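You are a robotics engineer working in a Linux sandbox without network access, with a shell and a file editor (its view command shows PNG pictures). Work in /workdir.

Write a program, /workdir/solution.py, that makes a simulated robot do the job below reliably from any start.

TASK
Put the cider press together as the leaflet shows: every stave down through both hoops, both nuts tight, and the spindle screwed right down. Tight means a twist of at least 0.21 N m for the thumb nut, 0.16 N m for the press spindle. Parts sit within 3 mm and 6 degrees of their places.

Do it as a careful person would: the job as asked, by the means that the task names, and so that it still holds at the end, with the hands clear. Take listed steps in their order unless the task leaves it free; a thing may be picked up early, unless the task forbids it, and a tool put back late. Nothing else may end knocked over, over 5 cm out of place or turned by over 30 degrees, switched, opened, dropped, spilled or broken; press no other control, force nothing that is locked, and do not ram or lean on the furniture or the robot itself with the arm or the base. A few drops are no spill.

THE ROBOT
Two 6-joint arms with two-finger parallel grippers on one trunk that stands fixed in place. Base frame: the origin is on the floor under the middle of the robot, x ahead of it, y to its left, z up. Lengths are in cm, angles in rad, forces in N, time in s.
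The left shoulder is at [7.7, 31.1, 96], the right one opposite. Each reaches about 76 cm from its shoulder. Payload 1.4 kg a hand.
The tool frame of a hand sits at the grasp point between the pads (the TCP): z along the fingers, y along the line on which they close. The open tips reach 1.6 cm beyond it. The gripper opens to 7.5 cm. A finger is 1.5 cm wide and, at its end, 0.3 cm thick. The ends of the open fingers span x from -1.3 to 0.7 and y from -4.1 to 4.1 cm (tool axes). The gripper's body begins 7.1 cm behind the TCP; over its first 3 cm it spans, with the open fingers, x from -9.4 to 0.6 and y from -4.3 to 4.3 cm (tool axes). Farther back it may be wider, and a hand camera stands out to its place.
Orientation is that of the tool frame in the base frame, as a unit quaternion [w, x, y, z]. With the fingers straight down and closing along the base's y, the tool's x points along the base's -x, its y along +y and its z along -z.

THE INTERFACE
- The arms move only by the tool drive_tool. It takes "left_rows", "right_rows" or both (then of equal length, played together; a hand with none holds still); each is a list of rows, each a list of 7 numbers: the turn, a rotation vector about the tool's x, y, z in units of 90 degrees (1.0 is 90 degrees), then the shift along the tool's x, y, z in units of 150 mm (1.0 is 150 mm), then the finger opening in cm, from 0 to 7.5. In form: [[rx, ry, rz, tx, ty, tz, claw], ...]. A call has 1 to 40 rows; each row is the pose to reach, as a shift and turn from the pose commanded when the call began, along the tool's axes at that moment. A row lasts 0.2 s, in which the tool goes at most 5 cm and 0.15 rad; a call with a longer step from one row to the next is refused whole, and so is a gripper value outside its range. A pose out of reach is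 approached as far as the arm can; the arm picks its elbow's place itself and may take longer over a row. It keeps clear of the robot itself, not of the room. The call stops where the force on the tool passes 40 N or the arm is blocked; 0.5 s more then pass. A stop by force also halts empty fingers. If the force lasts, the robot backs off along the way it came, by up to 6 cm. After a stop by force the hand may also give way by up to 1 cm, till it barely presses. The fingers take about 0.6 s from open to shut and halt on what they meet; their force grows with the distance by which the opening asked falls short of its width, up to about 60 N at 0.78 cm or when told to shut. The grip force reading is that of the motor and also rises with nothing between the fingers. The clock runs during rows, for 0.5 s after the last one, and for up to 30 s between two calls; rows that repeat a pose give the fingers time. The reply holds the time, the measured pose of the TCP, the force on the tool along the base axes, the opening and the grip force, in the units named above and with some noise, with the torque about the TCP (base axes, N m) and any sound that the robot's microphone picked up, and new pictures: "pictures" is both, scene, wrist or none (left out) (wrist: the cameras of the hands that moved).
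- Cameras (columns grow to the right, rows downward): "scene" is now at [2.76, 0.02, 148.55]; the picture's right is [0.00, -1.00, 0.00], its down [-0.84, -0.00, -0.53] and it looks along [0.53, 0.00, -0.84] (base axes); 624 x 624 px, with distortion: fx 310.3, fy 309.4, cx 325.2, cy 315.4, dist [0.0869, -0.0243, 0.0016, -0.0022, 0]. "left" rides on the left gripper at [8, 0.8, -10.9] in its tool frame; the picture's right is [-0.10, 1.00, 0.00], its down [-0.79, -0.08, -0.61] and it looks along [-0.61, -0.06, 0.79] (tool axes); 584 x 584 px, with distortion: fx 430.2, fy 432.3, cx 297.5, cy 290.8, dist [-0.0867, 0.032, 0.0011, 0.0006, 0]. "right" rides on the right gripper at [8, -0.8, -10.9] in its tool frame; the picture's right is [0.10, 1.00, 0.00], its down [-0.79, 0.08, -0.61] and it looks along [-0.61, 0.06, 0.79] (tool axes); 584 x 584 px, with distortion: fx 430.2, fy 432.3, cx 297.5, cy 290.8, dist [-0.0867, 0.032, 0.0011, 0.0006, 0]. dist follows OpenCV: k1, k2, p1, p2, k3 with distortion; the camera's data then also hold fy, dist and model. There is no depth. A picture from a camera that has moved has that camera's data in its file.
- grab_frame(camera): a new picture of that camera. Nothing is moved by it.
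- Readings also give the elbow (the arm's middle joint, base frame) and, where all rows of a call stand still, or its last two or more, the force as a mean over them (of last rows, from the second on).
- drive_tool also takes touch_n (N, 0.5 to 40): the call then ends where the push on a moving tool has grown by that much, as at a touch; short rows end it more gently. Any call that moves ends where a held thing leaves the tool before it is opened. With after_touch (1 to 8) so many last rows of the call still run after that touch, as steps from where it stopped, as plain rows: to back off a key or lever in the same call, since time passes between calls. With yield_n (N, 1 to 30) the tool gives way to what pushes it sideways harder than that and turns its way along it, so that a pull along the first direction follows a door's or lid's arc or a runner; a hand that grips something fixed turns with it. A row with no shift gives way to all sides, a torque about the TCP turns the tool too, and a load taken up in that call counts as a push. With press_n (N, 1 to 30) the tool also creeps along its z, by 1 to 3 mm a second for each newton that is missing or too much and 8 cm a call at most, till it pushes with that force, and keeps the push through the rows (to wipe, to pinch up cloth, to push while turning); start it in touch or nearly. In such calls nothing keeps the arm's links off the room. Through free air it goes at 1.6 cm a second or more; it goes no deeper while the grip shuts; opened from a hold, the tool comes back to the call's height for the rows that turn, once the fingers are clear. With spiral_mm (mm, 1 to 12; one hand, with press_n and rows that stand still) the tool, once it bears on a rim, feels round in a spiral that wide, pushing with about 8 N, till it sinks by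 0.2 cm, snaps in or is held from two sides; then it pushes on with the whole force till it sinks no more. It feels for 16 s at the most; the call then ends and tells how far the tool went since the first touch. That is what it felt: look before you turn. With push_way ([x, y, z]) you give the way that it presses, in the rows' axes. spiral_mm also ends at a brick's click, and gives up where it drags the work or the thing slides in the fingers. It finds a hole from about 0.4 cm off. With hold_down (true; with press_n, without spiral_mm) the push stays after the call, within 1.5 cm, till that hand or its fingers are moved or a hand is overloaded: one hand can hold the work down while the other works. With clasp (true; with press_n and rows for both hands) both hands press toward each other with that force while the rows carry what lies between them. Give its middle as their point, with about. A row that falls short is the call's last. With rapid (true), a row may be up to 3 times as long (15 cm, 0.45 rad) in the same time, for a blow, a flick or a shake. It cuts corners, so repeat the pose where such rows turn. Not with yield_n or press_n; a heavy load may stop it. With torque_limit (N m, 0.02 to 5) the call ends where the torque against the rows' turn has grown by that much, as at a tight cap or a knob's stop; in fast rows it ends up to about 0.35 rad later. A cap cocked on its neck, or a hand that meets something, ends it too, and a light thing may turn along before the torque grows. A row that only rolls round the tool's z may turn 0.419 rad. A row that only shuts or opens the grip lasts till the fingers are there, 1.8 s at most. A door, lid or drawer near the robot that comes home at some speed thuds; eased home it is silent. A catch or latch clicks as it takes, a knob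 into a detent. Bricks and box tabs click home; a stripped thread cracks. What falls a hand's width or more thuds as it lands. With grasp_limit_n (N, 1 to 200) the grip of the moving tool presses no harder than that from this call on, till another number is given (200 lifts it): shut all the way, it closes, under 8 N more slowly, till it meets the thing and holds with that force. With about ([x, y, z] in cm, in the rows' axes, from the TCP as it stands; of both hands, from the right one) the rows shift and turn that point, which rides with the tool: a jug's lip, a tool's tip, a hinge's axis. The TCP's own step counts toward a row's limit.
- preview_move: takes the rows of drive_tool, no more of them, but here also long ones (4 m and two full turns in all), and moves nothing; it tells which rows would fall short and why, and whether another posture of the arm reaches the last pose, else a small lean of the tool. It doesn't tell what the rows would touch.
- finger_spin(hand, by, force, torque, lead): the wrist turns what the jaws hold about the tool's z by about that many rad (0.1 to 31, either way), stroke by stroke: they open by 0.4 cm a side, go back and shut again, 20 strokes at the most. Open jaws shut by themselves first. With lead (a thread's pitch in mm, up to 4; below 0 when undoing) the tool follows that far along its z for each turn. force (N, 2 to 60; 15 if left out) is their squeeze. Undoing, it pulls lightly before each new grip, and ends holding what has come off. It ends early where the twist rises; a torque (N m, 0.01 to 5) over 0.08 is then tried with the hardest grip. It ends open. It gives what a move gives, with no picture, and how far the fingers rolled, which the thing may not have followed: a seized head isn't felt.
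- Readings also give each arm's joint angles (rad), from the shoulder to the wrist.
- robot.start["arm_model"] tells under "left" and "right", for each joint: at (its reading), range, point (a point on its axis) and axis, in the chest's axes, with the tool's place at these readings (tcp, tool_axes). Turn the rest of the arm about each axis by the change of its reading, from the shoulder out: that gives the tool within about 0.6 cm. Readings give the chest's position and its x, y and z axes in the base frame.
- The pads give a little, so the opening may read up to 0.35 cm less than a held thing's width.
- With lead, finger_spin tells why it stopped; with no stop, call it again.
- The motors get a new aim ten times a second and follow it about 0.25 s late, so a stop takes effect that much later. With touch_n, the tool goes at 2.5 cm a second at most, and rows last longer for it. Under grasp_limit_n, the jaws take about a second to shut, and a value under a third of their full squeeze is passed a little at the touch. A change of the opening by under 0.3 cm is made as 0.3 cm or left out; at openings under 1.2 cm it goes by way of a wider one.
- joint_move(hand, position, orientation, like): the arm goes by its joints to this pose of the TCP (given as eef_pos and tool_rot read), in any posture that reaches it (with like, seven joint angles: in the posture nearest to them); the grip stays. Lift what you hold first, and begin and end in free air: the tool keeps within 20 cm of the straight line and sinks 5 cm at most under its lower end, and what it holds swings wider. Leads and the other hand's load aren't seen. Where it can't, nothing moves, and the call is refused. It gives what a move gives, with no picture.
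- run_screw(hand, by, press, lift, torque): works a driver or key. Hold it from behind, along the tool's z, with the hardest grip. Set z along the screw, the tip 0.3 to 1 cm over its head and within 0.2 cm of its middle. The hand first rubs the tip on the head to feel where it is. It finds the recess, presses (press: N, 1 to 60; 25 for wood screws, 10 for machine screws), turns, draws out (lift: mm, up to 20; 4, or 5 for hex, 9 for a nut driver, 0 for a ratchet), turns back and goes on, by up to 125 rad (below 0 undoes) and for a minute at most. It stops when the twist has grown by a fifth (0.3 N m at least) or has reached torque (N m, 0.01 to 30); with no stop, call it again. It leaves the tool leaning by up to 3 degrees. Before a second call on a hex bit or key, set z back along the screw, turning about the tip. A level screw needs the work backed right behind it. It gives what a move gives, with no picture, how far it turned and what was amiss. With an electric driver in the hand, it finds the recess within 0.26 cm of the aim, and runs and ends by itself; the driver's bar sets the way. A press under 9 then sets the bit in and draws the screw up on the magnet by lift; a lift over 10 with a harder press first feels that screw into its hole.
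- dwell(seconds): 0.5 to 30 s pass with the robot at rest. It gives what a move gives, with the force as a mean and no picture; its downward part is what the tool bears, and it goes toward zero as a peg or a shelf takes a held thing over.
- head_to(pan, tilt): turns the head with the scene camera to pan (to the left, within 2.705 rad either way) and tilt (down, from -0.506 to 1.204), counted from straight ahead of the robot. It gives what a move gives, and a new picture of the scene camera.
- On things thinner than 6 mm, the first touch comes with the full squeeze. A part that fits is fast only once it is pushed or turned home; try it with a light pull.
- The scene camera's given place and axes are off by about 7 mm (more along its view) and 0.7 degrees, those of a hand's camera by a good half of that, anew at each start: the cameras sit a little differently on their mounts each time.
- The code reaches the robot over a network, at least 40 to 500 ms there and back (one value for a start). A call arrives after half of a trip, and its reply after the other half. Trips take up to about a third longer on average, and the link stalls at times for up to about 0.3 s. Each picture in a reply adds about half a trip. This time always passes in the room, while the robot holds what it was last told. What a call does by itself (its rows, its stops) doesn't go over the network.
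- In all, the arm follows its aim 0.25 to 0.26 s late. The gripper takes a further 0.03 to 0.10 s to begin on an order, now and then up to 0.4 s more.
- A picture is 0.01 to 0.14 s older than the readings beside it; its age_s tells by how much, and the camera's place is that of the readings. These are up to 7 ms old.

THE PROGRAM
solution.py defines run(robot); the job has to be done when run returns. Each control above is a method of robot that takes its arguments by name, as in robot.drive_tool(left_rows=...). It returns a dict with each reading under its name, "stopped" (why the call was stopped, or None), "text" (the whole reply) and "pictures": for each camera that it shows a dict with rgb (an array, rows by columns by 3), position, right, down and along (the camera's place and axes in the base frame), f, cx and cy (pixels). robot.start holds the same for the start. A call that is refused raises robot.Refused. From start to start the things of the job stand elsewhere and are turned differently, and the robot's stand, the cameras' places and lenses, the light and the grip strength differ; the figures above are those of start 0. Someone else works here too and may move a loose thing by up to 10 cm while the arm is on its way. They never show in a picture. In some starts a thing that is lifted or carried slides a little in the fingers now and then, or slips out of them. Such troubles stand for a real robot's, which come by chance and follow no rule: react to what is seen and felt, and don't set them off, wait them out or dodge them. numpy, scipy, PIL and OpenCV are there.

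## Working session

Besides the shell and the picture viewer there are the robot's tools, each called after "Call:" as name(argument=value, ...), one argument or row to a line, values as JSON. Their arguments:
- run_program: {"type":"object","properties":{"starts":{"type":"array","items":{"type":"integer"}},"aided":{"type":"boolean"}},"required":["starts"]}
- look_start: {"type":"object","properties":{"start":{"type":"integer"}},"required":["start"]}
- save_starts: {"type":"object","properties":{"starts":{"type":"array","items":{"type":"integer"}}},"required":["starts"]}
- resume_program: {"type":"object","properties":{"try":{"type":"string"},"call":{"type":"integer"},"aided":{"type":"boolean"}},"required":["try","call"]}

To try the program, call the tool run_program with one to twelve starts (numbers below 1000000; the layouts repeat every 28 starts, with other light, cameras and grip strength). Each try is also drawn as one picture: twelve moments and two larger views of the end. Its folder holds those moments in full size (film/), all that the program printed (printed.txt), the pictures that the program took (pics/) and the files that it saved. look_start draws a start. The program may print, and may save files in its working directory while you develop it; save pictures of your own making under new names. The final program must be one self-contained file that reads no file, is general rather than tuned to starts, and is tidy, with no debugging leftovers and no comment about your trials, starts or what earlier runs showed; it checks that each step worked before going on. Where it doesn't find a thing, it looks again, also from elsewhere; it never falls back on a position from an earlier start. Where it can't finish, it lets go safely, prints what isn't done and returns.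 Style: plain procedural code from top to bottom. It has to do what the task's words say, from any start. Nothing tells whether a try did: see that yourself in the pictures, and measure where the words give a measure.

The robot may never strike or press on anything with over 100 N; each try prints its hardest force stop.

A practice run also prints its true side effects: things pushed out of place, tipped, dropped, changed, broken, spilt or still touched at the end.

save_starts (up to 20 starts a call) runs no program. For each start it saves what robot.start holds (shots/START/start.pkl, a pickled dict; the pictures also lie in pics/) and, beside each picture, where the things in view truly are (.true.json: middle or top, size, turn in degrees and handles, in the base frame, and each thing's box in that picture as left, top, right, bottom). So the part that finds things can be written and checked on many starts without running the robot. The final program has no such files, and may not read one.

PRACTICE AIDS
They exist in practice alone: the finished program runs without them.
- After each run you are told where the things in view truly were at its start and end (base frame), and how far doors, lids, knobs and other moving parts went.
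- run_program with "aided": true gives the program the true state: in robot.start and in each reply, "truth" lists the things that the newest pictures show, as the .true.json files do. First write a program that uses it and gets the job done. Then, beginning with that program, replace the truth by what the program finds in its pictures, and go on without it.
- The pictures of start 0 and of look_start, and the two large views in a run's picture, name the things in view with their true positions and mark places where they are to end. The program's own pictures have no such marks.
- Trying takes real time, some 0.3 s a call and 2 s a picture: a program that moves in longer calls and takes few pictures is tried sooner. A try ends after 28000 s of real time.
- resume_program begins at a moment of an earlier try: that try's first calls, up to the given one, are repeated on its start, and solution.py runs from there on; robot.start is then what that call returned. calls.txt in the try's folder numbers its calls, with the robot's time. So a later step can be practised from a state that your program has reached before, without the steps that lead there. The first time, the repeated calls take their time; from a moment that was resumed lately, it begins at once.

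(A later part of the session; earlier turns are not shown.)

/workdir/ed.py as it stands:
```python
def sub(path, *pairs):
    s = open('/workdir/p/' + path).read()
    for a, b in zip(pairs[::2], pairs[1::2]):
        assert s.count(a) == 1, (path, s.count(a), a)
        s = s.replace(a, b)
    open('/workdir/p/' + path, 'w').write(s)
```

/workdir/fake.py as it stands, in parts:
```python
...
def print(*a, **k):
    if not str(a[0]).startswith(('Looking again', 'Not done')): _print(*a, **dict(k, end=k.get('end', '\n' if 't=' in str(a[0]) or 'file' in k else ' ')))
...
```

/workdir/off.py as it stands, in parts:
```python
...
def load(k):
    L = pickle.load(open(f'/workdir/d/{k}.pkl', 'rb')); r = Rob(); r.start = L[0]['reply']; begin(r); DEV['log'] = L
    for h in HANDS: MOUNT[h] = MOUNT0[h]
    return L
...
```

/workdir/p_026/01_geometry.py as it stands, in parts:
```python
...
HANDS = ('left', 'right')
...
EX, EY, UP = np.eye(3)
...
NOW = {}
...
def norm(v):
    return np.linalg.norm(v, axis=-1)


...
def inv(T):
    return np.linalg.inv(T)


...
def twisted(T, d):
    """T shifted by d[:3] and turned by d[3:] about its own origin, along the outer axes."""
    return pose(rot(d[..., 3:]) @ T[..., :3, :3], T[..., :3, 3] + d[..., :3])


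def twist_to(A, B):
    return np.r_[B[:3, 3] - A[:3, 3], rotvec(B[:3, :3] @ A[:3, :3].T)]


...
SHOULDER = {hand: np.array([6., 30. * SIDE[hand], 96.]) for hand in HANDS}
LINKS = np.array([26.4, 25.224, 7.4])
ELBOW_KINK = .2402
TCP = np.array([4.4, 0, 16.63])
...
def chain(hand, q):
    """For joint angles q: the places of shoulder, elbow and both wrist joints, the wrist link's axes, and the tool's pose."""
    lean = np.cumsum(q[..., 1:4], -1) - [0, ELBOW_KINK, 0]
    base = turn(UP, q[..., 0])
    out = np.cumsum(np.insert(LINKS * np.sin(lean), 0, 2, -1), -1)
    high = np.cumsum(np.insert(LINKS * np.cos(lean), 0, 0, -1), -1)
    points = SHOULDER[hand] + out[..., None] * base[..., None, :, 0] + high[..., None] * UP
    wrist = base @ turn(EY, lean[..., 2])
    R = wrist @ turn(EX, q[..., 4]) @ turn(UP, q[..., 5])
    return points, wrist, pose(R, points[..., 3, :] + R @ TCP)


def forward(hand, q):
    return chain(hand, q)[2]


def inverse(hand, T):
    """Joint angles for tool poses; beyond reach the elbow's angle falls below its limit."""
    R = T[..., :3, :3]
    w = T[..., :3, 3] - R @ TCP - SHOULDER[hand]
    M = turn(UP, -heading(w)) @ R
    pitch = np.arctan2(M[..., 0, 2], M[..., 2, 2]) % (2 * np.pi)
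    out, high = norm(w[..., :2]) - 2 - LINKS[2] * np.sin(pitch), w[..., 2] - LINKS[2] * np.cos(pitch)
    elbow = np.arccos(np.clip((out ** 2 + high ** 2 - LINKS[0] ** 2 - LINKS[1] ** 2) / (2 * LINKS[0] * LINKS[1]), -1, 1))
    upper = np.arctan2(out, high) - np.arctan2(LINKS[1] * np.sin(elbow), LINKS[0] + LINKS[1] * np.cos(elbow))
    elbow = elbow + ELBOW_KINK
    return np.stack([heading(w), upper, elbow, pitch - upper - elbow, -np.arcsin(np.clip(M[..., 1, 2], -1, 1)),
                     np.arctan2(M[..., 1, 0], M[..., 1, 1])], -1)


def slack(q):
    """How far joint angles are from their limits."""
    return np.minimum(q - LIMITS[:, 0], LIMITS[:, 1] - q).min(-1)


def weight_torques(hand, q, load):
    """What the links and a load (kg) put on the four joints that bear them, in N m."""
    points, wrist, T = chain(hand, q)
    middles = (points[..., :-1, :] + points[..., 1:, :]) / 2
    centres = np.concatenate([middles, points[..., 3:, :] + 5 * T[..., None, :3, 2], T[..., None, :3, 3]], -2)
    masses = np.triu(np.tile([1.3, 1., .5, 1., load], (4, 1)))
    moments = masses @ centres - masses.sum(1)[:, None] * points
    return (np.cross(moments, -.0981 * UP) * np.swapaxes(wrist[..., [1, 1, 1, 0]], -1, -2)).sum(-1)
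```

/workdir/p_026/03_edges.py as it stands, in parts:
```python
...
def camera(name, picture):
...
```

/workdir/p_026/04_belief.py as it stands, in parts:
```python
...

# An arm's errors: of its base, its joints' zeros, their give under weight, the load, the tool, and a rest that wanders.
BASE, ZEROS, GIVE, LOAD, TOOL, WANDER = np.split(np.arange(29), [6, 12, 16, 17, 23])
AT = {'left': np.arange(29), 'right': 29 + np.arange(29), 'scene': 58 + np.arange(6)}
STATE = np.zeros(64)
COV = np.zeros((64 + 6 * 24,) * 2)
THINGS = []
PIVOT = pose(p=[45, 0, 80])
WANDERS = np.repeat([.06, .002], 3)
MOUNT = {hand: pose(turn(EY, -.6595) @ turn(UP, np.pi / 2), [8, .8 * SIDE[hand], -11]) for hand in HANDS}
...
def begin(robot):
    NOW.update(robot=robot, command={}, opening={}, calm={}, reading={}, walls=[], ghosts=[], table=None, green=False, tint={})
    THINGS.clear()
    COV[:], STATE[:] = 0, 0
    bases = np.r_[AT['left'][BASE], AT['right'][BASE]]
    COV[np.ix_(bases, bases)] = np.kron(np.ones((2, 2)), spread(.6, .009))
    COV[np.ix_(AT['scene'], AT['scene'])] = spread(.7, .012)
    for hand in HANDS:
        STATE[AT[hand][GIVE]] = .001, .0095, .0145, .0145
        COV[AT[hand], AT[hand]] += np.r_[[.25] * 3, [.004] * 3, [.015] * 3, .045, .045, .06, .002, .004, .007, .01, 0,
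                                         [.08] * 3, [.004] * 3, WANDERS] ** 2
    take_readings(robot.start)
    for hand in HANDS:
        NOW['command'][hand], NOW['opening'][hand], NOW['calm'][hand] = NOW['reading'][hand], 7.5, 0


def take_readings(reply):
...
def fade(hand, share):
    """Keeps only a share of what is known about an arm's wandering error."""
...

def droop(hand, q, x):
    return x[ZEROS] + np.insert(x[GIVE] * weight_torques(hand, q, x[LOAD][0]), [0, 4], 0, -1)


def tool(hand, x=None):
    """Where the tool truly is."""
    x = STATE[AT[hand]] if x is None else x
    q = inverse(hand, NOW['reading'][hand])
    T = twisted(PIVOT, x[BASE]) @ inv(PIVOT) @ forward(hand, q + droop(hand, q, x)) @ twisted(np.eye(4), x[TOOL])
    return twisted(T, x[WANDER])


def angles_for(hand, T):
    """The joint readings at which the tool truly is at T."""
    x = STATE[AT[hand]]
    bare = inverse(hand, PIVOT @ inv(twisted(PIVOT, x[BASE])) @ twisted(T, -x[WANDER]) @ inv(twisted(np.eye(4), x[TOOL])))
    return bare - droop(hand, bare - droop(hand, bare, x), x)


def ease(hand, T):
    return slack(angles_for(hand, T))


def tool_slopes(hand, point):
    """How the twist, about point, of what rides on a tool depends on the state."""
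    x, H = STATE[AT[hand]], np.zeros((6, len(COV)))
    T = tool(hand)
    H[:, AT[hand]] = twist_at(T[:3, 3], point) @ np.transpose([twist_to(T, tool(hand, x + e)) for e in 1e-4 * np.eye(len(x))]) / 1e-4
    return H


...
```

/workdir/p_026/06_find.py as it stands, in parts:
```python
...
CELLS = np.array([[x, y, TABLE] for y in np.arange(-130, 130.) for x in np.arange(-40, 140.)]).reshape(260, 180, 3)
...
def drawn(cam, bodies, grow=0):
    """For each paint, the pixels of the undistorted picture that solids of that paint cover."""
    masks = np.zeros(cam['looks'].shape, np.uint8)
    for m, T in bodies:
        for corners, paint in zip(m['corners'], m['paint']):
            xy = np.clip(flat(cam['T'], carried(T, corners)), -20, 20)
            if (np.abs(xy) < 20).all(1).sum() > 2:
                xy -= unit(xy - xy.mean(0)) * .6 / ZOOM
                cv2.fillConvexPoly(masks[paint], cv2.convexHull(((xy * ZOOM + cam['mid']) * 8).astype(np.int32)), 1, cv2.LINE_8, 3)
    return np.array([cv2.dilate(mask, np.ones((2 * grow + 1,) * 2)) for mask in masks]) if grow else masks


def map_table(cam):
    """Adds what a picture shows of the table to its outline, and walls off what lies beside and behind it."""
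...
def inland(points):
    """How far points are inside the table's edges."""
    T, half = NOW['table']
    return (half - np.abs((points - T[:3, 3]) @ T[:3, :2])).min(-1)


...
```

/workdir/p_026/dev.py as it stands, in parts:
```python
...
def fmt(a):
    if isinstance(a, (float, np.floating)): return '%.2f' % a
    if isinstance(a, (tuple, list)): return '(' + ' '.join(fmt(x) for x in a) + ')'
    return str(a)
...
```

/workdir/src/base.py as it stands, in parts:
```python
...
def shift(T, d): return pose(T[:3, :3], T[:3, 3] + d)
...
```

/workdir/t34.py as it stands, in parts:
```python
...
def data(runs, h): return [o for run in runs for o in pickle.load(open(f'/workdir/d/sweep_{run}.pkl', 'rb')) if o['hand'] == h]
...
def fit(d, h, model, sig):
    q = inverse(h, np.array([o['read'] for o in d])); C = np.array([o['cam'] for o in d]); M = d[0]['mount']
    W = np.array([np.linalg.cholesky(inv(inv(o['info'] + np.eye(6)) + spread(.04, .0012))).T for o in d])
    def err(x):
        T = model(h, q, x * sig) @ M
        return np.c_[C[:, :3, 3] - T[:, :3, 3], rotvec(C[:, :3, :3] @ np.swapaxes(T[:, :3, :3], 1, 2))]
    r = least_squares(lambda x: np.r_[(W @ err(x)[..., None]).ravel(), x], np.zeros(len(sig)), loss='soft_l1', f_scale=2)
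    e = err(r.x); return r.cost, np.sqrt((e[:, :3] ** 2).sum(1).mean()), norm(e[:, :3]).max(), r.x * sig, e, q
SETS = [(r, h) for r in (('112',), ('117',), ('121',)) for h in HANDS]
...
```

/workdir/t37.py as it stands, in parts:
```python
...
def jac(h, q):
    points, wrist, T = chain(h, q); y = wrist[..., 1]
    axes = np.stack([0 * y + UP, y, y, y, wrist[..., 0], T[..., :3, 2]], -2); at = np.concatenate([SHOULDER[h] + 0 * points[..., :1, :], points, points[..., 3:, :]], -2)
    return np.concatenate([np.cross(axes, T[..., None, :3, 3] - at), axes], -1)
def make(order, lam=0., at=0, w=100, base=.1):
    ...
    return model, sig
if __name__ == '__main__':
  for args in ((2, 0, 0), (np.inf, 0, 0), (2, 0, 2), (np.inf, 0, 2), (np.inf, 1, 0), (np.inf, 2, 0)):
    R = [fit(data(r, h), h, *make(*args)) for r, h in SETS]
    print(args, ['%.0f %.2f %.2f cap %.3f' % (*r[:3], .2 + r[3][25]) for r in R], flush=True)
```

```bash
cd /workdir; cat > t38.py <<'EOF'
exec(open('t37.py').read().split("if __name__ == '__main__':\n  for args")[0])
for r, h in SETS + [(('140',), 'left'), (('140',), 'right')]:
    c, rms, mx, p, e, q = fit(data(r, h), h, *make(np.inf, 0, 0))
    print(r, h, '%.0f %.2f' % (c, rms), 'c', p[22:25], 'cap %.3f' % (.2 + p[25]), 'zeros', np.degrees(p[6:12]), 'give', np.degrees(p[12:16]), 'base', p[:3], np.degrees(p[3:6]), 'tool', p[16:19], np.degrees(p[19:22]), 'rms', np.sqrt((e ** 2).mean(0)) * np.repeat([1, 57], 3))
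EOF
OMP_NUM_THREADS=1 python t38.py
```

```text
('112',) left 251 0.18 c [1.82 0.18 0.13] cap 0.247 zeros [0.36 0.38 0.44 3.51 1.74 1.10] give [-0.03 -0.55 -0.59 0.23] base [0.01 0.04 0.03] [0.09 -1.06 -0.08] tool [-0.01 -0.02 -0.17] [0.04 0.15 0.01] rms [0.11 0.11 0.08 0.11 0.17 0.16]
('112',) right 300 0.18 c [-2.10 0.05 0.78] cap 0.115 zeros [0.02 -0.02 0.41 -5.69 0.00 -0.95] give [0.04 -0.61 -0.48 0.51] base [-0.06 -0.06 0.15] [-0.09 -1.14 0.03] tool [0.01 0.01 -0.04] [0.12 0.15 -0.01] rms [0.10 0.09 0.12 0.15 0.30 0.18]
('117',) left 196 0.14 c [2.82 1.05 0.20] cap 0.216 zeros [-0.86 -0.01 0.47 5.41 0.19 -4.46] give [-0.02 -0.51 -0.32 0.23] base [0.02 -0.23 0.17] [-0.50 -0.80 0.31] tool [0.06 -0.01 -0.10] [-0.11 0.12 -0.01] rms [0.08 0.10 0.07 0.13 0.12 0.14]
('117',) right 262 0.19 c [0.29 0.35 0.49] cap 0.209 zeros [0.69 0.21 -0.15 1.24 2.74 -1.33] give [-0.01 -0.44 -0.34 0.70] base [0.49 0.11 0.20] [0.15 -0.77 0.14] tool [0.02 0.02 -0.01] [0.06 0.05 -0.01] rms [0.10 0.11 0.12 0.17 0.20 0.20]
('121',) left 200 0.15 c [0.63 0.12 0.32] cap 0.200 zeros [0.28 0.81 -0.75 1.43 0.62 -1.00] give [-0.04 -0.41 -0.68 0.10] base [0.14 -0.05 0.07] [0.06 -1.23 -0.07] tool [0.01 0.01 -0.15] [-0.05 0.07 -0.01] rms [0.08 0.08 0.09 0.15 0.17 0.13]
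('121',) right 272 0.17 c [1.12 -0.13 0.57] cap 0.170 zeros [-0.20 0.83 -0.28 2.78 -0.65 -2.75] give [-0.02 -0.49 -0.34 0.15] base [0.38 0.21 0.01] [-0.09 -1.33 -0.03] tool [0.05 0.04 -0.08] [-0.00 0.07 -0.02] rms [0.09 0.10 0.12 0.15 0.22 0.20]
('140',) left 269 0.17 c [1.90 0.49 0.40] cap 0.343 zeros [0.11 0.53 0.10 3.30 1.63 0.97] give [-0.03 -0.47 -0.38 0.51] base [0.01 -0.11 0.03] [-0.07 -1.09 0.21] tool [0.05 -0.02 -0.14] [-0.02 -0.05 0.01] rms [0.09 0.10 0.10 0.12 0.19 0.17]
('140',) right 248 0.17 c [-2.17 0.07 0.89] cap 0.113 zeros [-0.07 -0.03 0.32 -5.72 0.00 -1.13] give [0.05 -0.59 -0.46 0.30] base [-0.00 -0.02 0.10] [-0.07 -1.11 0.04] tool [0.02 0.04 -0.07] [0.03 -0.03 -0.02] rms [0.10 0.09 0.10 0.14 0.25 0.17]
```

```bash
cd /workdir; cat > t39.py <<'EOF'
exec(open('t37.py').read().split("if __name__ == '__main__':\n  for args")[0])
def make(mode, give=np.array([.001, .0095, .0145, .0145])):
    sig = np.r_[[.1] * 3, [.003 if 'B' not in mode else .02] * 3, .015, .015, .015, .08, .08, .08, .003, .006, .01, .015, [.1] * 3, [.004] * 3, 3, 3, 3, .1, [.02 * ('w' in mode)] * 3]
    def model(h, q, p):
        dq = p[6:12] + np.insert((p[12:16] + give) * weight_torques(h, q, 0.), [0, 4], 0, -1)
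        J = np.swapaxes(jac(h, q), -1, -2)
        k = np.linalg.solve(J, np.broadcast_to(np.r_[p[22:25], p[26:29]], q.shape)[..., None])[..., 0]
        cap = .17 + p[25]
        if 't' in mode: s = np.clip(((cap - np.sign(k) * dq) / (np.abs(k) + 1e-9)).min(-1, keepdims=True), 0, 1)
        else: s = np.minimum(1, cap / (np.abs(k).max(-1, keepdims=True) + 1e-9))
        return twisted(PIVOT, p[:6]) @ inv(PIVOT) @ forward(h, q + dq + k * s) @ twisted(np.eye(4), p[16:22])
    return model, sig
if __name__ == '__main__':
  for mode in ('', 'B', 'w', 't', 'tw', 'twB'):
    R = [fit(data(r, h), h, *make(mode)) for r, h in SETS]
    print('%4s' % mode, ['%.0f %.2f cap %.3f' % (*r[:2], .17 + r[3][25]) for r in R], flush=True)
  for (r, h), (c, rms, mx, p, e, q) in zip(SETS, R):
    print(r, h, 'c', p[22:25], np.degrees(p[26:29]), 'zeros', np.degrees(p[6:12]), 'give', np.degrees(p[12:16]), 'base', p[:3], np.degrees(p[3:6]), 'tool', p[16:19], np.degrees(p[19:22]))
EOF
OMP_NUM_THREADS=1 python t39.py
```

```text
     ['251 0.18 cap 0.246', '300 0.18 cap 0.115', '196 0.14 cap 0.214', '262 0.19 cap 0.211', '200 0.15 cap 0.170', '272 0.17 cap 0.169']
   B ['242 0.18 cap 0.247', '290 0.18 cap 0.115', '184 0.14 cap 0.221', '252 0.18 cap 0.159', '189 0.15 cap 0.170', '261 0.17 cap 0.169']
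   w ['243 0.18 cap 0.161', '251 0.19 cap 0.141', '193 0.15 cap 0.205', '255 0.19 cap 0.149', '196 0.15 cap 0.170', '261 0.17 cap 0.143']
   t ['251 0.18 cap 0.239', '354 0.21 cap 0.148', '194 0.14 cap 0.215', '262 0.19 cap 0.204', '200 0.15 cap 0.170', '272 0.17 cap 0.168']
  tw ['243 0.18 cap 0.160', '269 0.20 cap 0.161', '191 0.14 cap 0.213', '255 0.19 cap 0.145', '196 0.15 cap 0.170', '261 0.17 cap 0.144']
 twB ['236 0.18 cap 0.192', '265 0.20 cap 0.160', '180 0.14 cap 0.217', '247 0.19 cap 0.159', '186 0.15 cap 0.170', '252 0.17 cap 0.148']
('112',) left c [1.76 0.11 0.06] [-0.21 -0.24 0.00] zeros [0.49 0.42 0.45 3.75 1.70 1.15] give [-0.04 -0.58 -0.58 0.32] base [-0.03 0.04 0.00] [0.20 -0.87 -0.19] tool [-0.00 -0.02 -0.17] [0.02 0.15 0.01]
('112',) right c [-2.27 0.04 0.71] [-0.20 -0.83 0.10] zeros [-0.09 0.24 0.23 -5.43 -0.17 -0.81] give [0.02 -0.63 -0.40 0.57] base [-0.02 -0.01 0.11] [-0.18 -0.58 0.08] tool [-0.01 -0.01 -0.05] [0.09 0.10 0.00]
('117',) left c [2.90 1.07 0.22] [-0.05 -0.00 0.10] zeros [-1.11 -0.06 0.48 5.44 0.16 -4.41] give [-0.01 -0.51 -0.33 0.31] base [0.10 -0.10 0.16] [-0.52 -0.83 0.52] tool [0.06 -0.01 -0.10] [-0.10 0.12 -0.01]
('117',) right c [0.17 0.67 0.35] [0.04 -0.07 0.15] zeros [0.08 0.16 -0.16 1.36 2.76 -1.25] give [-0.02 -0.45 -0.35 0.71] base [0.30 0.21 0.25] [0.12 -0.70 0.71] tool [0.01 0.02 -0.01] [0.05 0.07 -0.01]
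('121',) left c [0.56 -0.00 0.34] [-0.11 -0.08 -0.05] zeros [0.47 0.88 -0.68 1.48 0.57 -1.01] give [-0.05 -0.43 -0.65 0.19] base [0.10 -0.06 0.05] [0.11 -1.20 -0.25] tool [0.00 0.01 -0.14] [-0.07 0.09 -0.01]
('121',) right c [1.14 -0.11 0.58] [0.17 -0.38 -0.09] zeros [-0.20 0.86 -0.40 3.00 -0.68 -2.78] give [-0.03 -0.49 -0.35 0.26] base [0.31 0.16 -0.05] [-0.23 -1.01 -0.01] tool [0.05 0.04 -0.07] [-0.02 0.07 -0.02]
```

```bash
cd /workdir; cat ed.py; cat > /tmp/e1.py <<'EOF'
import sys; sys.path.insert(0, '/workdir')
from ed import sub
sub('01_geometry.py', '''def weight_torques(hand, q, load):
    """What the links and a load (kg) put on the four joints that bear them, in N m."""
    points, wrist, T = chain(hand, q)
''', '''def joint_slopes(points, wrist, T):
    """The twist of the tool for a turn of each joint, as columns."""
    pitch = wrist[..., 1]
    axes = np.stack([0 * pitch + UP, pitch, pitch, pitch, wrist[..., 0], T[..., :3, 2]], -2)
    levers = T[..., None, :3, 3] - points[..., [0, 0, 1, 2, 3, 3], :]
    levers[..., 0, :] += OUTSET * np.cross(pitch, UP)
    return np.swapaxes(np.concatenate([np.cross(axes, levers), axes], -1), -1, -2)


def weight_torques(points, wrist, T, load):
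    """What the links and a load (kg) put on the four joints that bear them, in N m."""
''', 'ELBOW_KINK = .2402', 'OUTSET, ELBOW_KINK = 2., .2402',
 'np.insert(LINKS * np.sin(lean), 0, 2, -1)', 'np.insert(LINKS * np.sin(lean), 0, OUTSET, -1)',
 'norm(w[..., :2]) - 2 - LINKS[2]', 'norm(w[..., :2]) - OUTSET - LINKS[2]')
sub('04_belief.py', '''# An arm's errors: of its base, its joints' zeros, their give under weight, the load, the tool, and a rest that wanders.
BASE, ZEROS, GIVE, LOAD, TOOL, WANDER = np.split(np.arange(29), [6, 12, 16, 17, 23])
AT = {'left': np.arange(29), 'right': 29 + np.arange(29), 'scene': 58 + np.arange(6)}
STATE = np.zeros(64)
COV = np.zeros((64 + 6 * 24,) * 2)''', '''# An arm's errors: of its base, its joints' zeros, their give under weight, the load, the tool, a rest that wanders,
# a shift of the tool that comes about through the joints, and the log of the most that a joint adds for that shift.
BASE, ZEROS, GIVE, LOAD, TOOL, WANDER, SHIFT, MOST = np.split(np.arange(33), [6, 12, 16, 17, 23, 29, 32])
AT = {'left': np.arange(33), 'right': 33 + np.arange(33), 'scene': 66 + np.arange(6)}
STATE = np.zeros(72)
COV = np.zeros((72 + 6 * 24,) * 2)''',
'WANDERS = np.repeat([.06, .002], 3)', 'WANDERS = np.repeat([.075, .0025], 3)',
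'''        STATE[AT[hand][GIVE]] = .001, .0095, .0145, .0145
        COV[AT[hand], AT[hand]] += np.r_[[.25] * 3, [.004] * 3, [.015] * 3, .045, .045, .06, .002, .004, .007, .01, 0,
                                         [.08] * 3, [.004] * 3, WANDERS] ** 2
''', '''        STATE[AT[hand][np.r_[BASE[4], GIVE, SHIFT, MOST]]] = -.015, .0006, .002, .008, .02, .3, 0, .5, np.log(.16)
        L = np.diag(np.r_[[.2] * 3, [.004] * 3, [.012] * 3, .06, .04, .05, .001, .004, .005, .008, 0,
                          [.08] * 3, [.004] * 3, WANDERS, .35, .4, .3, .25])
        # The shift undoes most of what the wrist's zeros do to the tool's place.
        L[SHIFT] += np.array([[24.6, 0, 0], [0, 9, -5], [-3.2, 0, 0]]) @ L[ZEROS[3:]]
        COV[np.ix_(AT[hand], AT[hand])] += L @ L.T
''',
'''def droop(hand, q, x):
    return x[ZEROS] + np.insert(x[GIVE] * weight_torques(hand, q, x[LOAD][0]), [0, 4], 0, -1)
''', '''def droop(hand, q, x):
    """How far the joints truly are from the readings q."""
    links = chain(hand, np.maximum(q, [-9, -9, .3, -9, -9, -9]))
    nudge = np.linalg.solve(joint_slopes(*links), np.broadcast_to(np.r_[x[SHIFT], 0, 0, 0], q.shape)[..., None])[..., 0]
    nudge /= (1 + (np.abs(nudge).max(-1, keepdims=True) / np.exp(x[MOST])) ** 8) ** (1 / 8)
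    return x[ZEROS] + nudge + np.insert(x[GIVE] * weight_torques(*links, x[LOAD][0]), [0, 4], 0, -1)
''',
'''def angles_for(hand, T):''', '''def angles_for(hand, T, rounds=5):''',
'''    bare = inverse(hand, PIVOT''', '''    q = bare = inverse(hand, PIVOT''',
'''    return bare - droop(hand, bare - droop(hand, bare, x), x)
''', '''    for _ in range(rounds):
        q = bare - droop(hand, q, x)
    return q
''', 'return slack(angles_for(hand, T))', 'return slack(angles_for(hand, T, 2))')
EOF
python /tmp/e1.py
cat > t40.py <<'EOF'
exec(open('lib.py').read())
# replay of the sweep's camera poses through the filter, in the order taken: prediction errors
class R: start = pickle.load(open('/workdir/shots/0/start.pkl', 'rb'))
for run in ('112', '117', '121', '140'):
  for h in HANDS:
    NOW.clear(); begin(R); E = []
    d = [o for o in pickle.load(open(f'/workdir/d/sweep_{run}.pkl', 'rb')) if o['hand'] == h]
    d = sorted(d, key=lambda o: inverse(h, o['read'])[2] < 1.3)
    for o in d:
        MOUNT[h] = o['mount']; NOW['reading'][h] = o['read']; fade(h, 0.)
        C = tool(h) @ MOUNT[h]; H = tool_slopes(h, C[:3, 3]); e = twist_to(C, o['cam']); S = H @ COV @ H.T + inv(o['info'] + np.eye(6))
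        K = COV @ H.T @ inv(S); STATE[:] += (K @ e)[:len(STATE)]; COV[:] -= K @ H @ COV
        back = twist_to(forward(h, angles_for(h, tool(h))), o['read'])
        E.append([norm(e[:3]), np.degrees(norm(e[3:])), np.sqrt(e @ inv(S) @ e / 6), norm(back[:3]), np.abs(angles_for(h, tool(h), 2) - inverse(h, o['read'])).max()])
    E = np.array(E); x = STATE[AT[h]]
    print(run, h, 'first', E[:4, 0], E[:4, 2], 'rest rms', np.sqrt((E[4:] ** 2).mean(0)), 'max', E[4:].max(0), 'c', x[SHIFT], np.exp(x[MOST]))
import time; T = forward('left', np.random.uniform(.3, 1, (10000, 6))); t = time.time(); ease('left', T); print(time.time() - t)
EOF
OMP_NUM_THREADS=1 python t40.py
```

```text
def sub(path, *pairs):
    s = open('/workdir/p/' + path).read()
    for a, b in zip(pairs[::2], pairs[1::2]):
        assert s.count(a) == 1, (path, s.count(a), a)
        s = s.replace(a, b)
    open('/workdir/p/' + path, 'w').write(s)
112 left first [0.79 0.06 0.17 0.16] [0.52 0.38 0.57 0.44] rest rms [0.21 0.33 1.12 0.00 0.00] max [0.49 0.58 2.20 0.00 0.01] c [1.61 0.06 0.06] [0.20]
112 right first [1.64 0.21 0.24 0.29] [0.69 0.64 0.67 0.77] rest rms [0.27 0.44 1.32 0.00 0.00] max [0.54 0.93 2.41 0.00 0.01] c [-2.12 0.03 0.86] [0.12]
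117 left first [1.24 0.08 0.33 0.13] [0.88 0.76 0.52 0.49] rest rms [0.22 0.25 0.94 0.00 0.00] max [0.66 0.47 2.04 0.00 0.02] c [2.94 1.17 0.04] [0.24]
117 right first [0.30 0.29 0.20 0.08] [0.50 1.03 0.66 0.35] rest rms [0.21 0.37 1.06 0.00 0.00] max [0.47 0.58 1.68 0.00 0.01] c [0.31 0.54 0.13] [0.16]
121 left first [0.28 0.23 0.36 0.19] [0.21 0.49 0.58 0.86] rest rms [0.17 0.30 0.90 0.00 0.00] max [0.35 0.53 1.38 0.00 0.01] c [0.64 0.24 0.26] [0.16]
121 right first [1.36 0.24 0.29 0.32] [0.51 0.77 0.72 0.62] rest rms [0.20 0.39 1.11 0.00 0.00] max [0.38 0.78 1.77 0.00 0.01] c [1.08 -0.17 0.52] [0.16]
140 left first [1.23 0.09 0.05 0.12] [0.45 0.61 0.60 0.46] rest rms [0.21 0.33 1.13 0.00 0.00] max [0.39 0.61 2.12 0.00 0.01] c [1.55 0.11 0.08] [0.22]
140 right first [1.79 0.23 0.24 0.08] [0.67 0.43 1.00 0.49] rest rms [0.23 0.37 1.13 0.00 0.00] max [0.47 0.69 1.90 0.00 0.01] c [-2.33 0.08 0.87] [0.13]
0.06658267974853516
```

```bash
cd /workdir; for r in 121 138; do echo == $r; awk '/SNAPSHOT sleeve/,/SNAPSHOT beam/' runs/026_start$r/out.txt | grep -v "truth-belief\|spot" | cut -c1-170; done | head -90
```

```text
== 121
[464 958] SNAPSHOT sleeve call 464 real 1493 cpu 170
[464 958] RELAY beam left 0.46 [63.61 26.48 74.00] [59.08 56.50 74.00]
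[466 967]   see123 l bea:402/0.68 |u|=1.1
[467 970] at grip beam [0.17 -0.12 0.25 -0.01 -0.01 0.00] (5.70 0.70 1.70)
[468 972] width 0.00 2.40 39.40
[472 979]   see124 l lea:139/0.56 rac:77/0.71 blo:104/0.61 spi:35/0.71 |u|=1.2
[474 983]   see125 l lea:167/0.44 pan:206/0.50 rac:113/0.70 sta:12/0.35 sta:54/0.49 sta:24/0.36 hoo:144/0.42 plu:1/0.06 blo:92/0.54 spi:55/0.65 sle:10/0.48 |u|=3.1
[474 983]   VIEWS 5 beam (left left) (((63.50 27.30 75.10) 0))
[474 983]   see126 l bea:304/0.74 lea:168/0.46 pan:206/0.50 rac:113/0.71 sta:12/0.34 sta:54/0.50 sta:24/0.37 hoo:144/0.43 plu:1/0.05 blo:92/0.54 spi:55/0.65 sle:10/0.50 |
[474 983] RELAY beam left 0.34 [63.40 26.87 73.97] [63.09 47.14 74.00]
[476 999]   see127 l bea:339/0.71 |u|=2.2
[477 1003] at grip beam [-0.03 -0.04 0.18 -0.00 -0.00 -0.00] (-3.70 -0.50 2.60)
[478 1004] width 2.24 2.40 52.00
[481 1009]   see128 l bea:464/0.61 lea:101/0.61 rac:28/0.69 |u|=2.7
[485 1016]   see129 l bea:363/0.68 |u|=1.0
[485 1016] PLAN beam left 0.27 3.20 1.90 47.57
[487 1019]   see130 l bea:229/0.67 |u|=1.1
[488 1022] at grip beam [0.08 -0.17 0.10 -0.00 -0.00 -0.01] (-2.90 0.00 0.50)
[489 1024] width 3.17 3.20 52.80
[495 1039]   see131 l+r bea:474/0.60 pan:153/0.37 hoo:389/0.40 sta:63/0.44 sta:108/0.47 sta:40/0.46 sta:108/0.49 sta:96/0.56 sta:115/0.46 sta:100/0.48 sta:18/0.45 sta:58/
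[498 1042]   see132 l+r bea:476/0.58 pan:124/0.40 hoo:402/0.42 sta:60/0.47 sta:107/0.48 sta:22/0.34 sta:117/0.51 sta:120/0.56 sta:116/0.45 sta:102/0.48 sta:17/0.48 sta:50
[498 1042] over beam (0.25 3.58 0.01)
[499 1045] near beam (0.23 3.44 0.01)
[501 1048] near beam (0.19 3.53 0.01)
[503 1052] near beam (0.18 3.48 0.01)
[505 1057] felt beam (0.17 3.28 0.02) (0.80 1.70 8.70)
[507 1057]   see133 l+r bea:445/0.56 pan:125/0.45 hoo:389/0.40 sta:61/0.45 sta:107/0.45 sta:38/0.44 sta:117/0.51 sta:118/0.55 sta:119/0.45 sta:101/0.48 sta:17/0.50 sta:51
[507 1057] in beam (0.17 3.35 0.01) True
[511 1061]   see134 l+r bea:467/0.59 pan:129/0.41 hoo:392/0.41 sta:61/0.48 sta:108/0.46 sta:42/0.39 sta:116/0.50 sta:115/0.52 sta:119/0.46 sta:103/0.46 sta:17/0.50 sta:51
[511 1061] over beam (0.17 3.62 0.02)
[512 1064] near beam (0.13 3.52 0.01)
[514 1068] near beam (0.11 3.55 0.01)
[515 1071] felt beam (0.13 2.03 0.00) (2.00 -0.70 -2.00)
[517 1071]   see135 l+r bea:478/0.57 pan:84/0.46 hoo:412/0.42 sta:38/0.41 sta:94/0.46 sta:9/0.25 sta:128/0.52 sta:148/0.53 sta:109/0.44 sta:102/0.47 sta:17/0.47 sta:51/0.
[517 1071] in beam (0.12 2.08 0.01) True
[518 1073] down beam (0.14 1.94 0.01) (1.20 -0.60 -1.80)
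[522 1077]   see136 l+r bea:542/0.19 pan:139/0.22 hoo:281/0.40 sta:46/0.27 sta:56/0.44 sta:8/0.02 sta:74/0.50 sta:70/0.55 sta:67/0.40 sta:96/0.43 sta:17/0.48 sta:51/0.41 
[522 1077]   see137 l+r bea:570/0.62 pan:69/0.48 hoo:313/0.38 sta:29/0.42 sta:81/0.46 sta:2/0.05 sta:112/0.50 sta:110/0.53 sta:93/0.40 sta:96/0.43 sta:17/0.47 sta:54/0.42
[522 1077] SEATED beam False (0.10 1.93 0.00)
[522 1077] PLAN beam left 0.30 3.20 1.90 52.58
[524 1080]   see138 l bea:257/0.50 pan:12/0.22 hoo:82/0.34 sta:28/0.48 sta:54/0.48 sta:2/0.10 sta:28/0.59 sta:44/0.49 sta:56/0.51 sta:35/0.37 sle:7/0.50 |u|=3.0
[525 1084] at grip beam [0.05 -0.18 0.42 -0.02 -0.01 -0.01] (1.40 -0.50 0.90)
[526 1085] width 3.19 3.20 52.70
[530 1089]   see139 l+r bea:575/0.60 pan:130/0.45 hoo:196/0.29 sta:49/0.44 sta:65/0.48 sta:8/0.48 sta:45/0.44 sta:58/0.48 sta:57/0.41 sta:52/0.45 sta:17/0.52 sta:51/0.44 
[533 1092]   see140 l+r bea:576/0.59 pan:83/0.52 hoo:257/0.34 sta:19/0.37 sta:73/0.45 sta:5/0.12 sta:45/0.43 sta:58/0.48 sta:64/0.42 sta:89/0.48 sta:17/0.51 sta:51/0.44 s
[533 1092] over beam (0.36 3.62 0.01)
[534 1094] near beam (0.33 3.43 0.02)
[536 1098] near beam (0.34 3.37 0.01)
[538 1101] near beam (0.33 3.45 0.01)
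[540 1107] felt beam (0.27 3.10 0.03) (1.10 1.20 2.60)
[542 1107]   see141 l+r bea:555/0.61 pan:83/0.50 hoo:245/0.34 sta:40/0.44 sta:85/0.44 sta:17/0.29 sta:45/0.44 sta:58/0.50 sta:59/0.43 sta:93/0.47 sta:17/0.49 sta:51/0.42 
[542 1107] in beam (0.21 3.33 0.02) True
[546 1111]   see142 l+r bea:565/0.61 pan:84/0.51 hoo:227/0.32 sta:46/0.42 sta:86/0.45 sta:10/0.29 sta:45/0.43 sta:58/0.49 sta:57/0.41 sta:73/0.46 sta:17/0.50 sta:56/0.47 
[546 1111] over beam (0.21 3.77 0.00)
[547 1114] near beam (0.20 3.48 0.00)
[549 1118] near beam (0.28 3.45 0.01)
[551 1121] near beam (0.31 3.54 0.01)
[553 1126] felt beam (0.15 3.30 0.02) (0.90 1.40 5.80)
[555 1126]   see143 l+r bea:529/0.57 pan:89/0.51 hoo:244/0.34 sta:75/0.47 sta:117/0.43 sta:28/0.33 sta:45/0.44 sta:58/0.46 sta:56/0.42 sta:87/0.47 sta:17/0.50 sta:56/0.46
[555 1126] in beam (0.34 3.34 0.01) True
[559 1130]   see144 l+r bea:541/0.55 pan:95/0.46 hoo:221/0.34 sta:76/0.49 sta:116/0.48 sta:31/0.25 sta:45/0.43 sta:58/0.51 sta:57/0.42 sta:74/0.44 sta:17/0.49 sta:56/0.48
[559 1130] over beam (0.31 3.76 0.01)
[560 1133] near beam (0.25 3.49 0.01)
[562 1136] near beam (0.33 3.38 0.00)
[564 1140] near beam (0.29 3.47 0.01)
[566 1146] felt beam (0.09 3.33 0.02) (0.80 1.60 6.00)
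[568 1146]   see145 l+r bea:512/0.58 pan:98/0.46 hoo:216/0.33 sta:80/0.49 sta:117/0.43 sta:52/0.37 sta:45/0.43 sta:58/0.48 sta:56/0.41 sta:80/0.46 sta:30/0.48 sta:56/0.46
[568 1146] in beam (0.32 3.35 0.01) True
[572 1150]   see146 l+r bea:523/0.57 pan:129/0.42 hoo:201/0.29 sta:74/0.52 sta:101/0.43 sta:49/0.36 sta:45/0.43 sta:58/0.45 sta:56/0.41 sta:65/0.46 sta:33/0.49 sta:56/0.4
[572 1150] over beam (0.23 3.75 0.00)
[573 1152] near beam (0.20 3.39 0.01)
[575 1156] near beam (0.21 3.52 0.01)
[577 1159] near beam (0.31 3.45 0.00)
[579 1165] felt beam (0.09 2.59 0.01) (-0.20 -0.30 -1.90)
[581 1165]   see147 l+r bea:518/0.60 pan:91/0.44 hoo:258/0.36 sta:85/0.50 sta:126/0.46 sta:59/0.35 sta:47/0.44 sta:58/0.52 sta:81/0.44 sta:113/0.48 sta:17/0.50 sta:56/0.4
[581 1165] in beam (0.13 2.58 0.01) True
[582 1167] down beam (0.20 2.03 0.01) (0.80 0.50 -2.80)
[586 1171]   see148 l+r bea:537/0.63 pan:150/0.38 hoo:189/0.30 sta:12/0.38 sta:53/0.45 sta:45/0.44 sta:26/0.55 sta:12/0.25 sta:57/0.40 sta:17/0.39 sta:56/0.43 sta:46/0.46
[586 1171] SEATED beam True (0.09 0.09 0.00)
[586 1171] SNAPSHOT beam call 586 real 1866 cpu 202
== 138
[391 715] SNAPSHOT sleeve call 391 real 1140 cpu 117
[391 715] FETCH beam left 0.26 [-7.00 0.07 -0.00]
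[393 720]   see93 l bea:449/0.70 |u|=1.1
[399 732]   see94 l bea:283/0.73 |u|=4.6
[399 732] RELAY beam left 0.21 [62.25 70.03 74.01] [56.65 4.53 74.00]
[401 739]   see95 l bea:417/0.72 |u|=2.1
[402 742] at grip beam [0.13 -0.05 0.19 0.00 -0.01 0.00] (-5.20 -3.00 0.80)
[403 744] width 2.30 2.40 50.80
```

```bash
cd /workdir; for r in 026_start121 026_start138 023_start12; do echo == $r; awk '/SNAPSHOT nut/,/SNAPSHOT end/' runs/$r/out.txt | grep "see" | awk '{print $5}' | sed 's/^\(...\):[0-9]*\//\1 /' | awk '{printf "%s%s ", substr($1,1,1), $2}'; echo; done; grep -h "at grip" runs/026_start*/out.txt | awk '{print $5, $6, $7, $8}' | tr -d '[' | awk '{d=sqrt($2*$2+$3*$3+$4*$4); printf "%.2f\n", d}' | sort -n | awk '{a[NR]=$1} END {print NR, a[int(NR*.5)], a[int(NR*.9)], a[NR]}'
```

```text
== 026_start121
n0.61 n0.64 n0.63 n0.65 n0.63 n0.58 n0.58 n0.55 n0.56 n0.57 n0.56 n0.53 n0.53 n0.52 n0.54 n0.54 n0.51 n0.50 n0.62 n0.56 n0.55 n0.57 n0.58 s0.59 s0.64 s0.68 s0.68 s0.73 s0.54 s0.67 s0.78 s0.76 s0.67 s0.69 s0.75 s0.73 l0.18 l0.32 
== 026_start138
n0.71 n0.51 n0.48 n0.43 n0.48 n0.42 n0.50 n0.49 n0.56 n0.49 n0.51 n0.50 n0.49 n0.49 n0.46 n0.48 n0.46 n0.47 n0.59 n0.41 n0.47 n0.48 s0.50 s0.60 s0.61 s0.56 s0.52 s0.43 s0.49 s0.46 s0.44 s0.39 s0.49 s0.50 l0.44 l0.29 
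== 023_start12
n0.66 n0.53 n0.46 n0.47 n0.53 n0.55 n0.54 n0.61 n0.57 n0.61 n0.58 n0.60 n0.57 n0.58 n0.54 n0.59 n0.50 n0.65 n0.50 n0.55 n0.52 n0.57 s0.70 s0.71 s0.71 s0.67 s0.60 s0.40 s0.47 s0.42 s0.44 s0.42 s0.47 s0.45 l0.46 l0.55 
164 0.17 0.33 1.21
```

```bash
cd /workdir; grep -c "nudge" p/04_belief.py; diff -rq p p_026; cat > t41.py <<'EOF'
exec(open('lib.py').read())
# sizes of the green patches that the head's pictures show, for all layouts
class R: pass
for f in sorted(glob.glob('/workdir/runs/01[2-4]_start*/log.pkl')):
    k = int(f.split('start')[1].split('/')[0]); L = pickle.load(open(f, 'rb')); R.start = dict(L[0]['reply']); NOW.clear(); begin(R)
    for l in L[1:4]:
        take_readings(l['reply']); map_table(camera('scene', l['picture']))
    _, labels, stats, c = cv2.connectedComponentsWithStats(cv2.erode(NOW['green'].astype(np.uint8), np.ones((3, 3))))
    T, half = NOW['table']; big = np.argsort(-stats[1:, 4])[:5] + 1
    side = [half[1] - abs((SHOULDER[h] - T[:3, 3]) @ T[:3, 1]) for h in HANDS]
    print(k % 28, T[:2, 3], half, 'side', fmt(side), [(stats[i, 4], round(float(inland(CELLS[int(c[i, 1]), int(c[i, 0])])))) for i in big if stats[i, 4] > 20])
EOF
OMP_NUM_THREADS=1 python t41.py 2>&1 | sed 's/np.int32//g'
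```

```text
3
Files p/01_geometry.py and p_026/01_geometry.py differ
Files p/04_belief.py and p_026/04_belief.py differ
Only in p: x8.py
Only in p: x9.py
0 [79.00 -7.50] [39.00 62.50] side (25.00 40.00) [((5475), 37)]
1 [79.68 1.52] [38.86 61.94] side (34.53 29.36) [((2789), 21), ((2545), 22)]
2 [81.19 2.54] [40.53 64.65] side (36.31 32.99) [((3516), 28), ((2420), 17)]
3 [70.58 3.50] [39.17 62.87] side (36.97 28.77) [((5595), 38), ((47), 39)]
4 [79.00 2.50] [39.00 62.50] side (35.00 30.00) [((5222), 39), ((27), 38)]
5 [70.00 -3.00] [40.00 63.00] side (30.00 36.00) [((5622), 36)]
6 [80.81 -8.58] [40.05 63.75] side (22.52 45.01) [((2863), 20), ((2691), 24)]
7 [81.50 3.00] [39.50 64.00] side (37.00 31.00) [((2869), 23), ((1673), 13), ((247), 29)]
8 [80.50 2.50] [39.50 63.50] side (36.00 31.00) [((5605), 39), ((67), 26)]
9 [82.00 3.00] [40.00 63.00] side (36.00 30.00) [((5669), 37)]
10 [80.50 -11.00] [40.50 64.00] side (23.00 45.00) [((5644), 39)]
11 [68.50 -43.00] [40.66 49.14] side (41.72 14.14) [((3085), 35), ((159), -26), ((112), 31), ((40), 1), ((39), -4)]
12 [74.39 17.01] [38.56 62.66] side (48.46 16.86) [((3314), 25), ((1900), 17), ((23), 31)]
13 [71.00 0.50] [40.00 63.50] side (34.00 33.00) [((5713), 38)]
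14 [83.42 -18.13] [41.03 64.82] side (15.40 54.24) [((5945), 41)]
15 [80.50 -8.00] [39.50 63.00] side (25.00 41.00) [((3171), 24), ((2199), 16), ((54), 25)]
16 [77.42 -3.24] [40.25 64.19] side (31.70 36.67) [((5398), 39), ((103), 35)]
17 [80.50 -9.50] [39.50 63.50] side (24.00 43.00) [((5591), 38)]
18 [81.00 -8.00] [40.00 64.00] side (26.00 42.00) [((2962), 22), ((2519), 21), ((52), 36), ((29), 36)]
19 [68.00 -1.00] [41.00 64.00] side (33.00 35.00) [((5883), 38)]
20 [77.20 -3.76] [40.58 63.65] side (28.33 38.99) [((3130), 25), ((2555), 20), ((102), 35)]
21 [80.00 -7.50] [39.00 62.50] side (25.00 40.00) [((5469), 37)]
22 [64.00 6.50] [39.00 62.50] side (39.00 26.00) [((5624), 38)]
23 [64.96 -2.86] [39.69 63.32] side (29.78 36.86) [((5590), 38), ((67), 40)]
24 [75.50 -3.50] [39.50 63.50] side (30.00 37.00) [((2852), 27), ((2752), 20)]
25 [82.46 6.56] [40.04 63.67] side (39.51 27.82) [((5674), 40)]
26 [74.00 26.50] [39.00 62.50] side (59.00 6.00) [((3948), 28), ((1124), 14), ((21), 1)]
27 [75.00 6.00] [39.00 63.00] side (39.00 27.00) [((5365), 37)]
```

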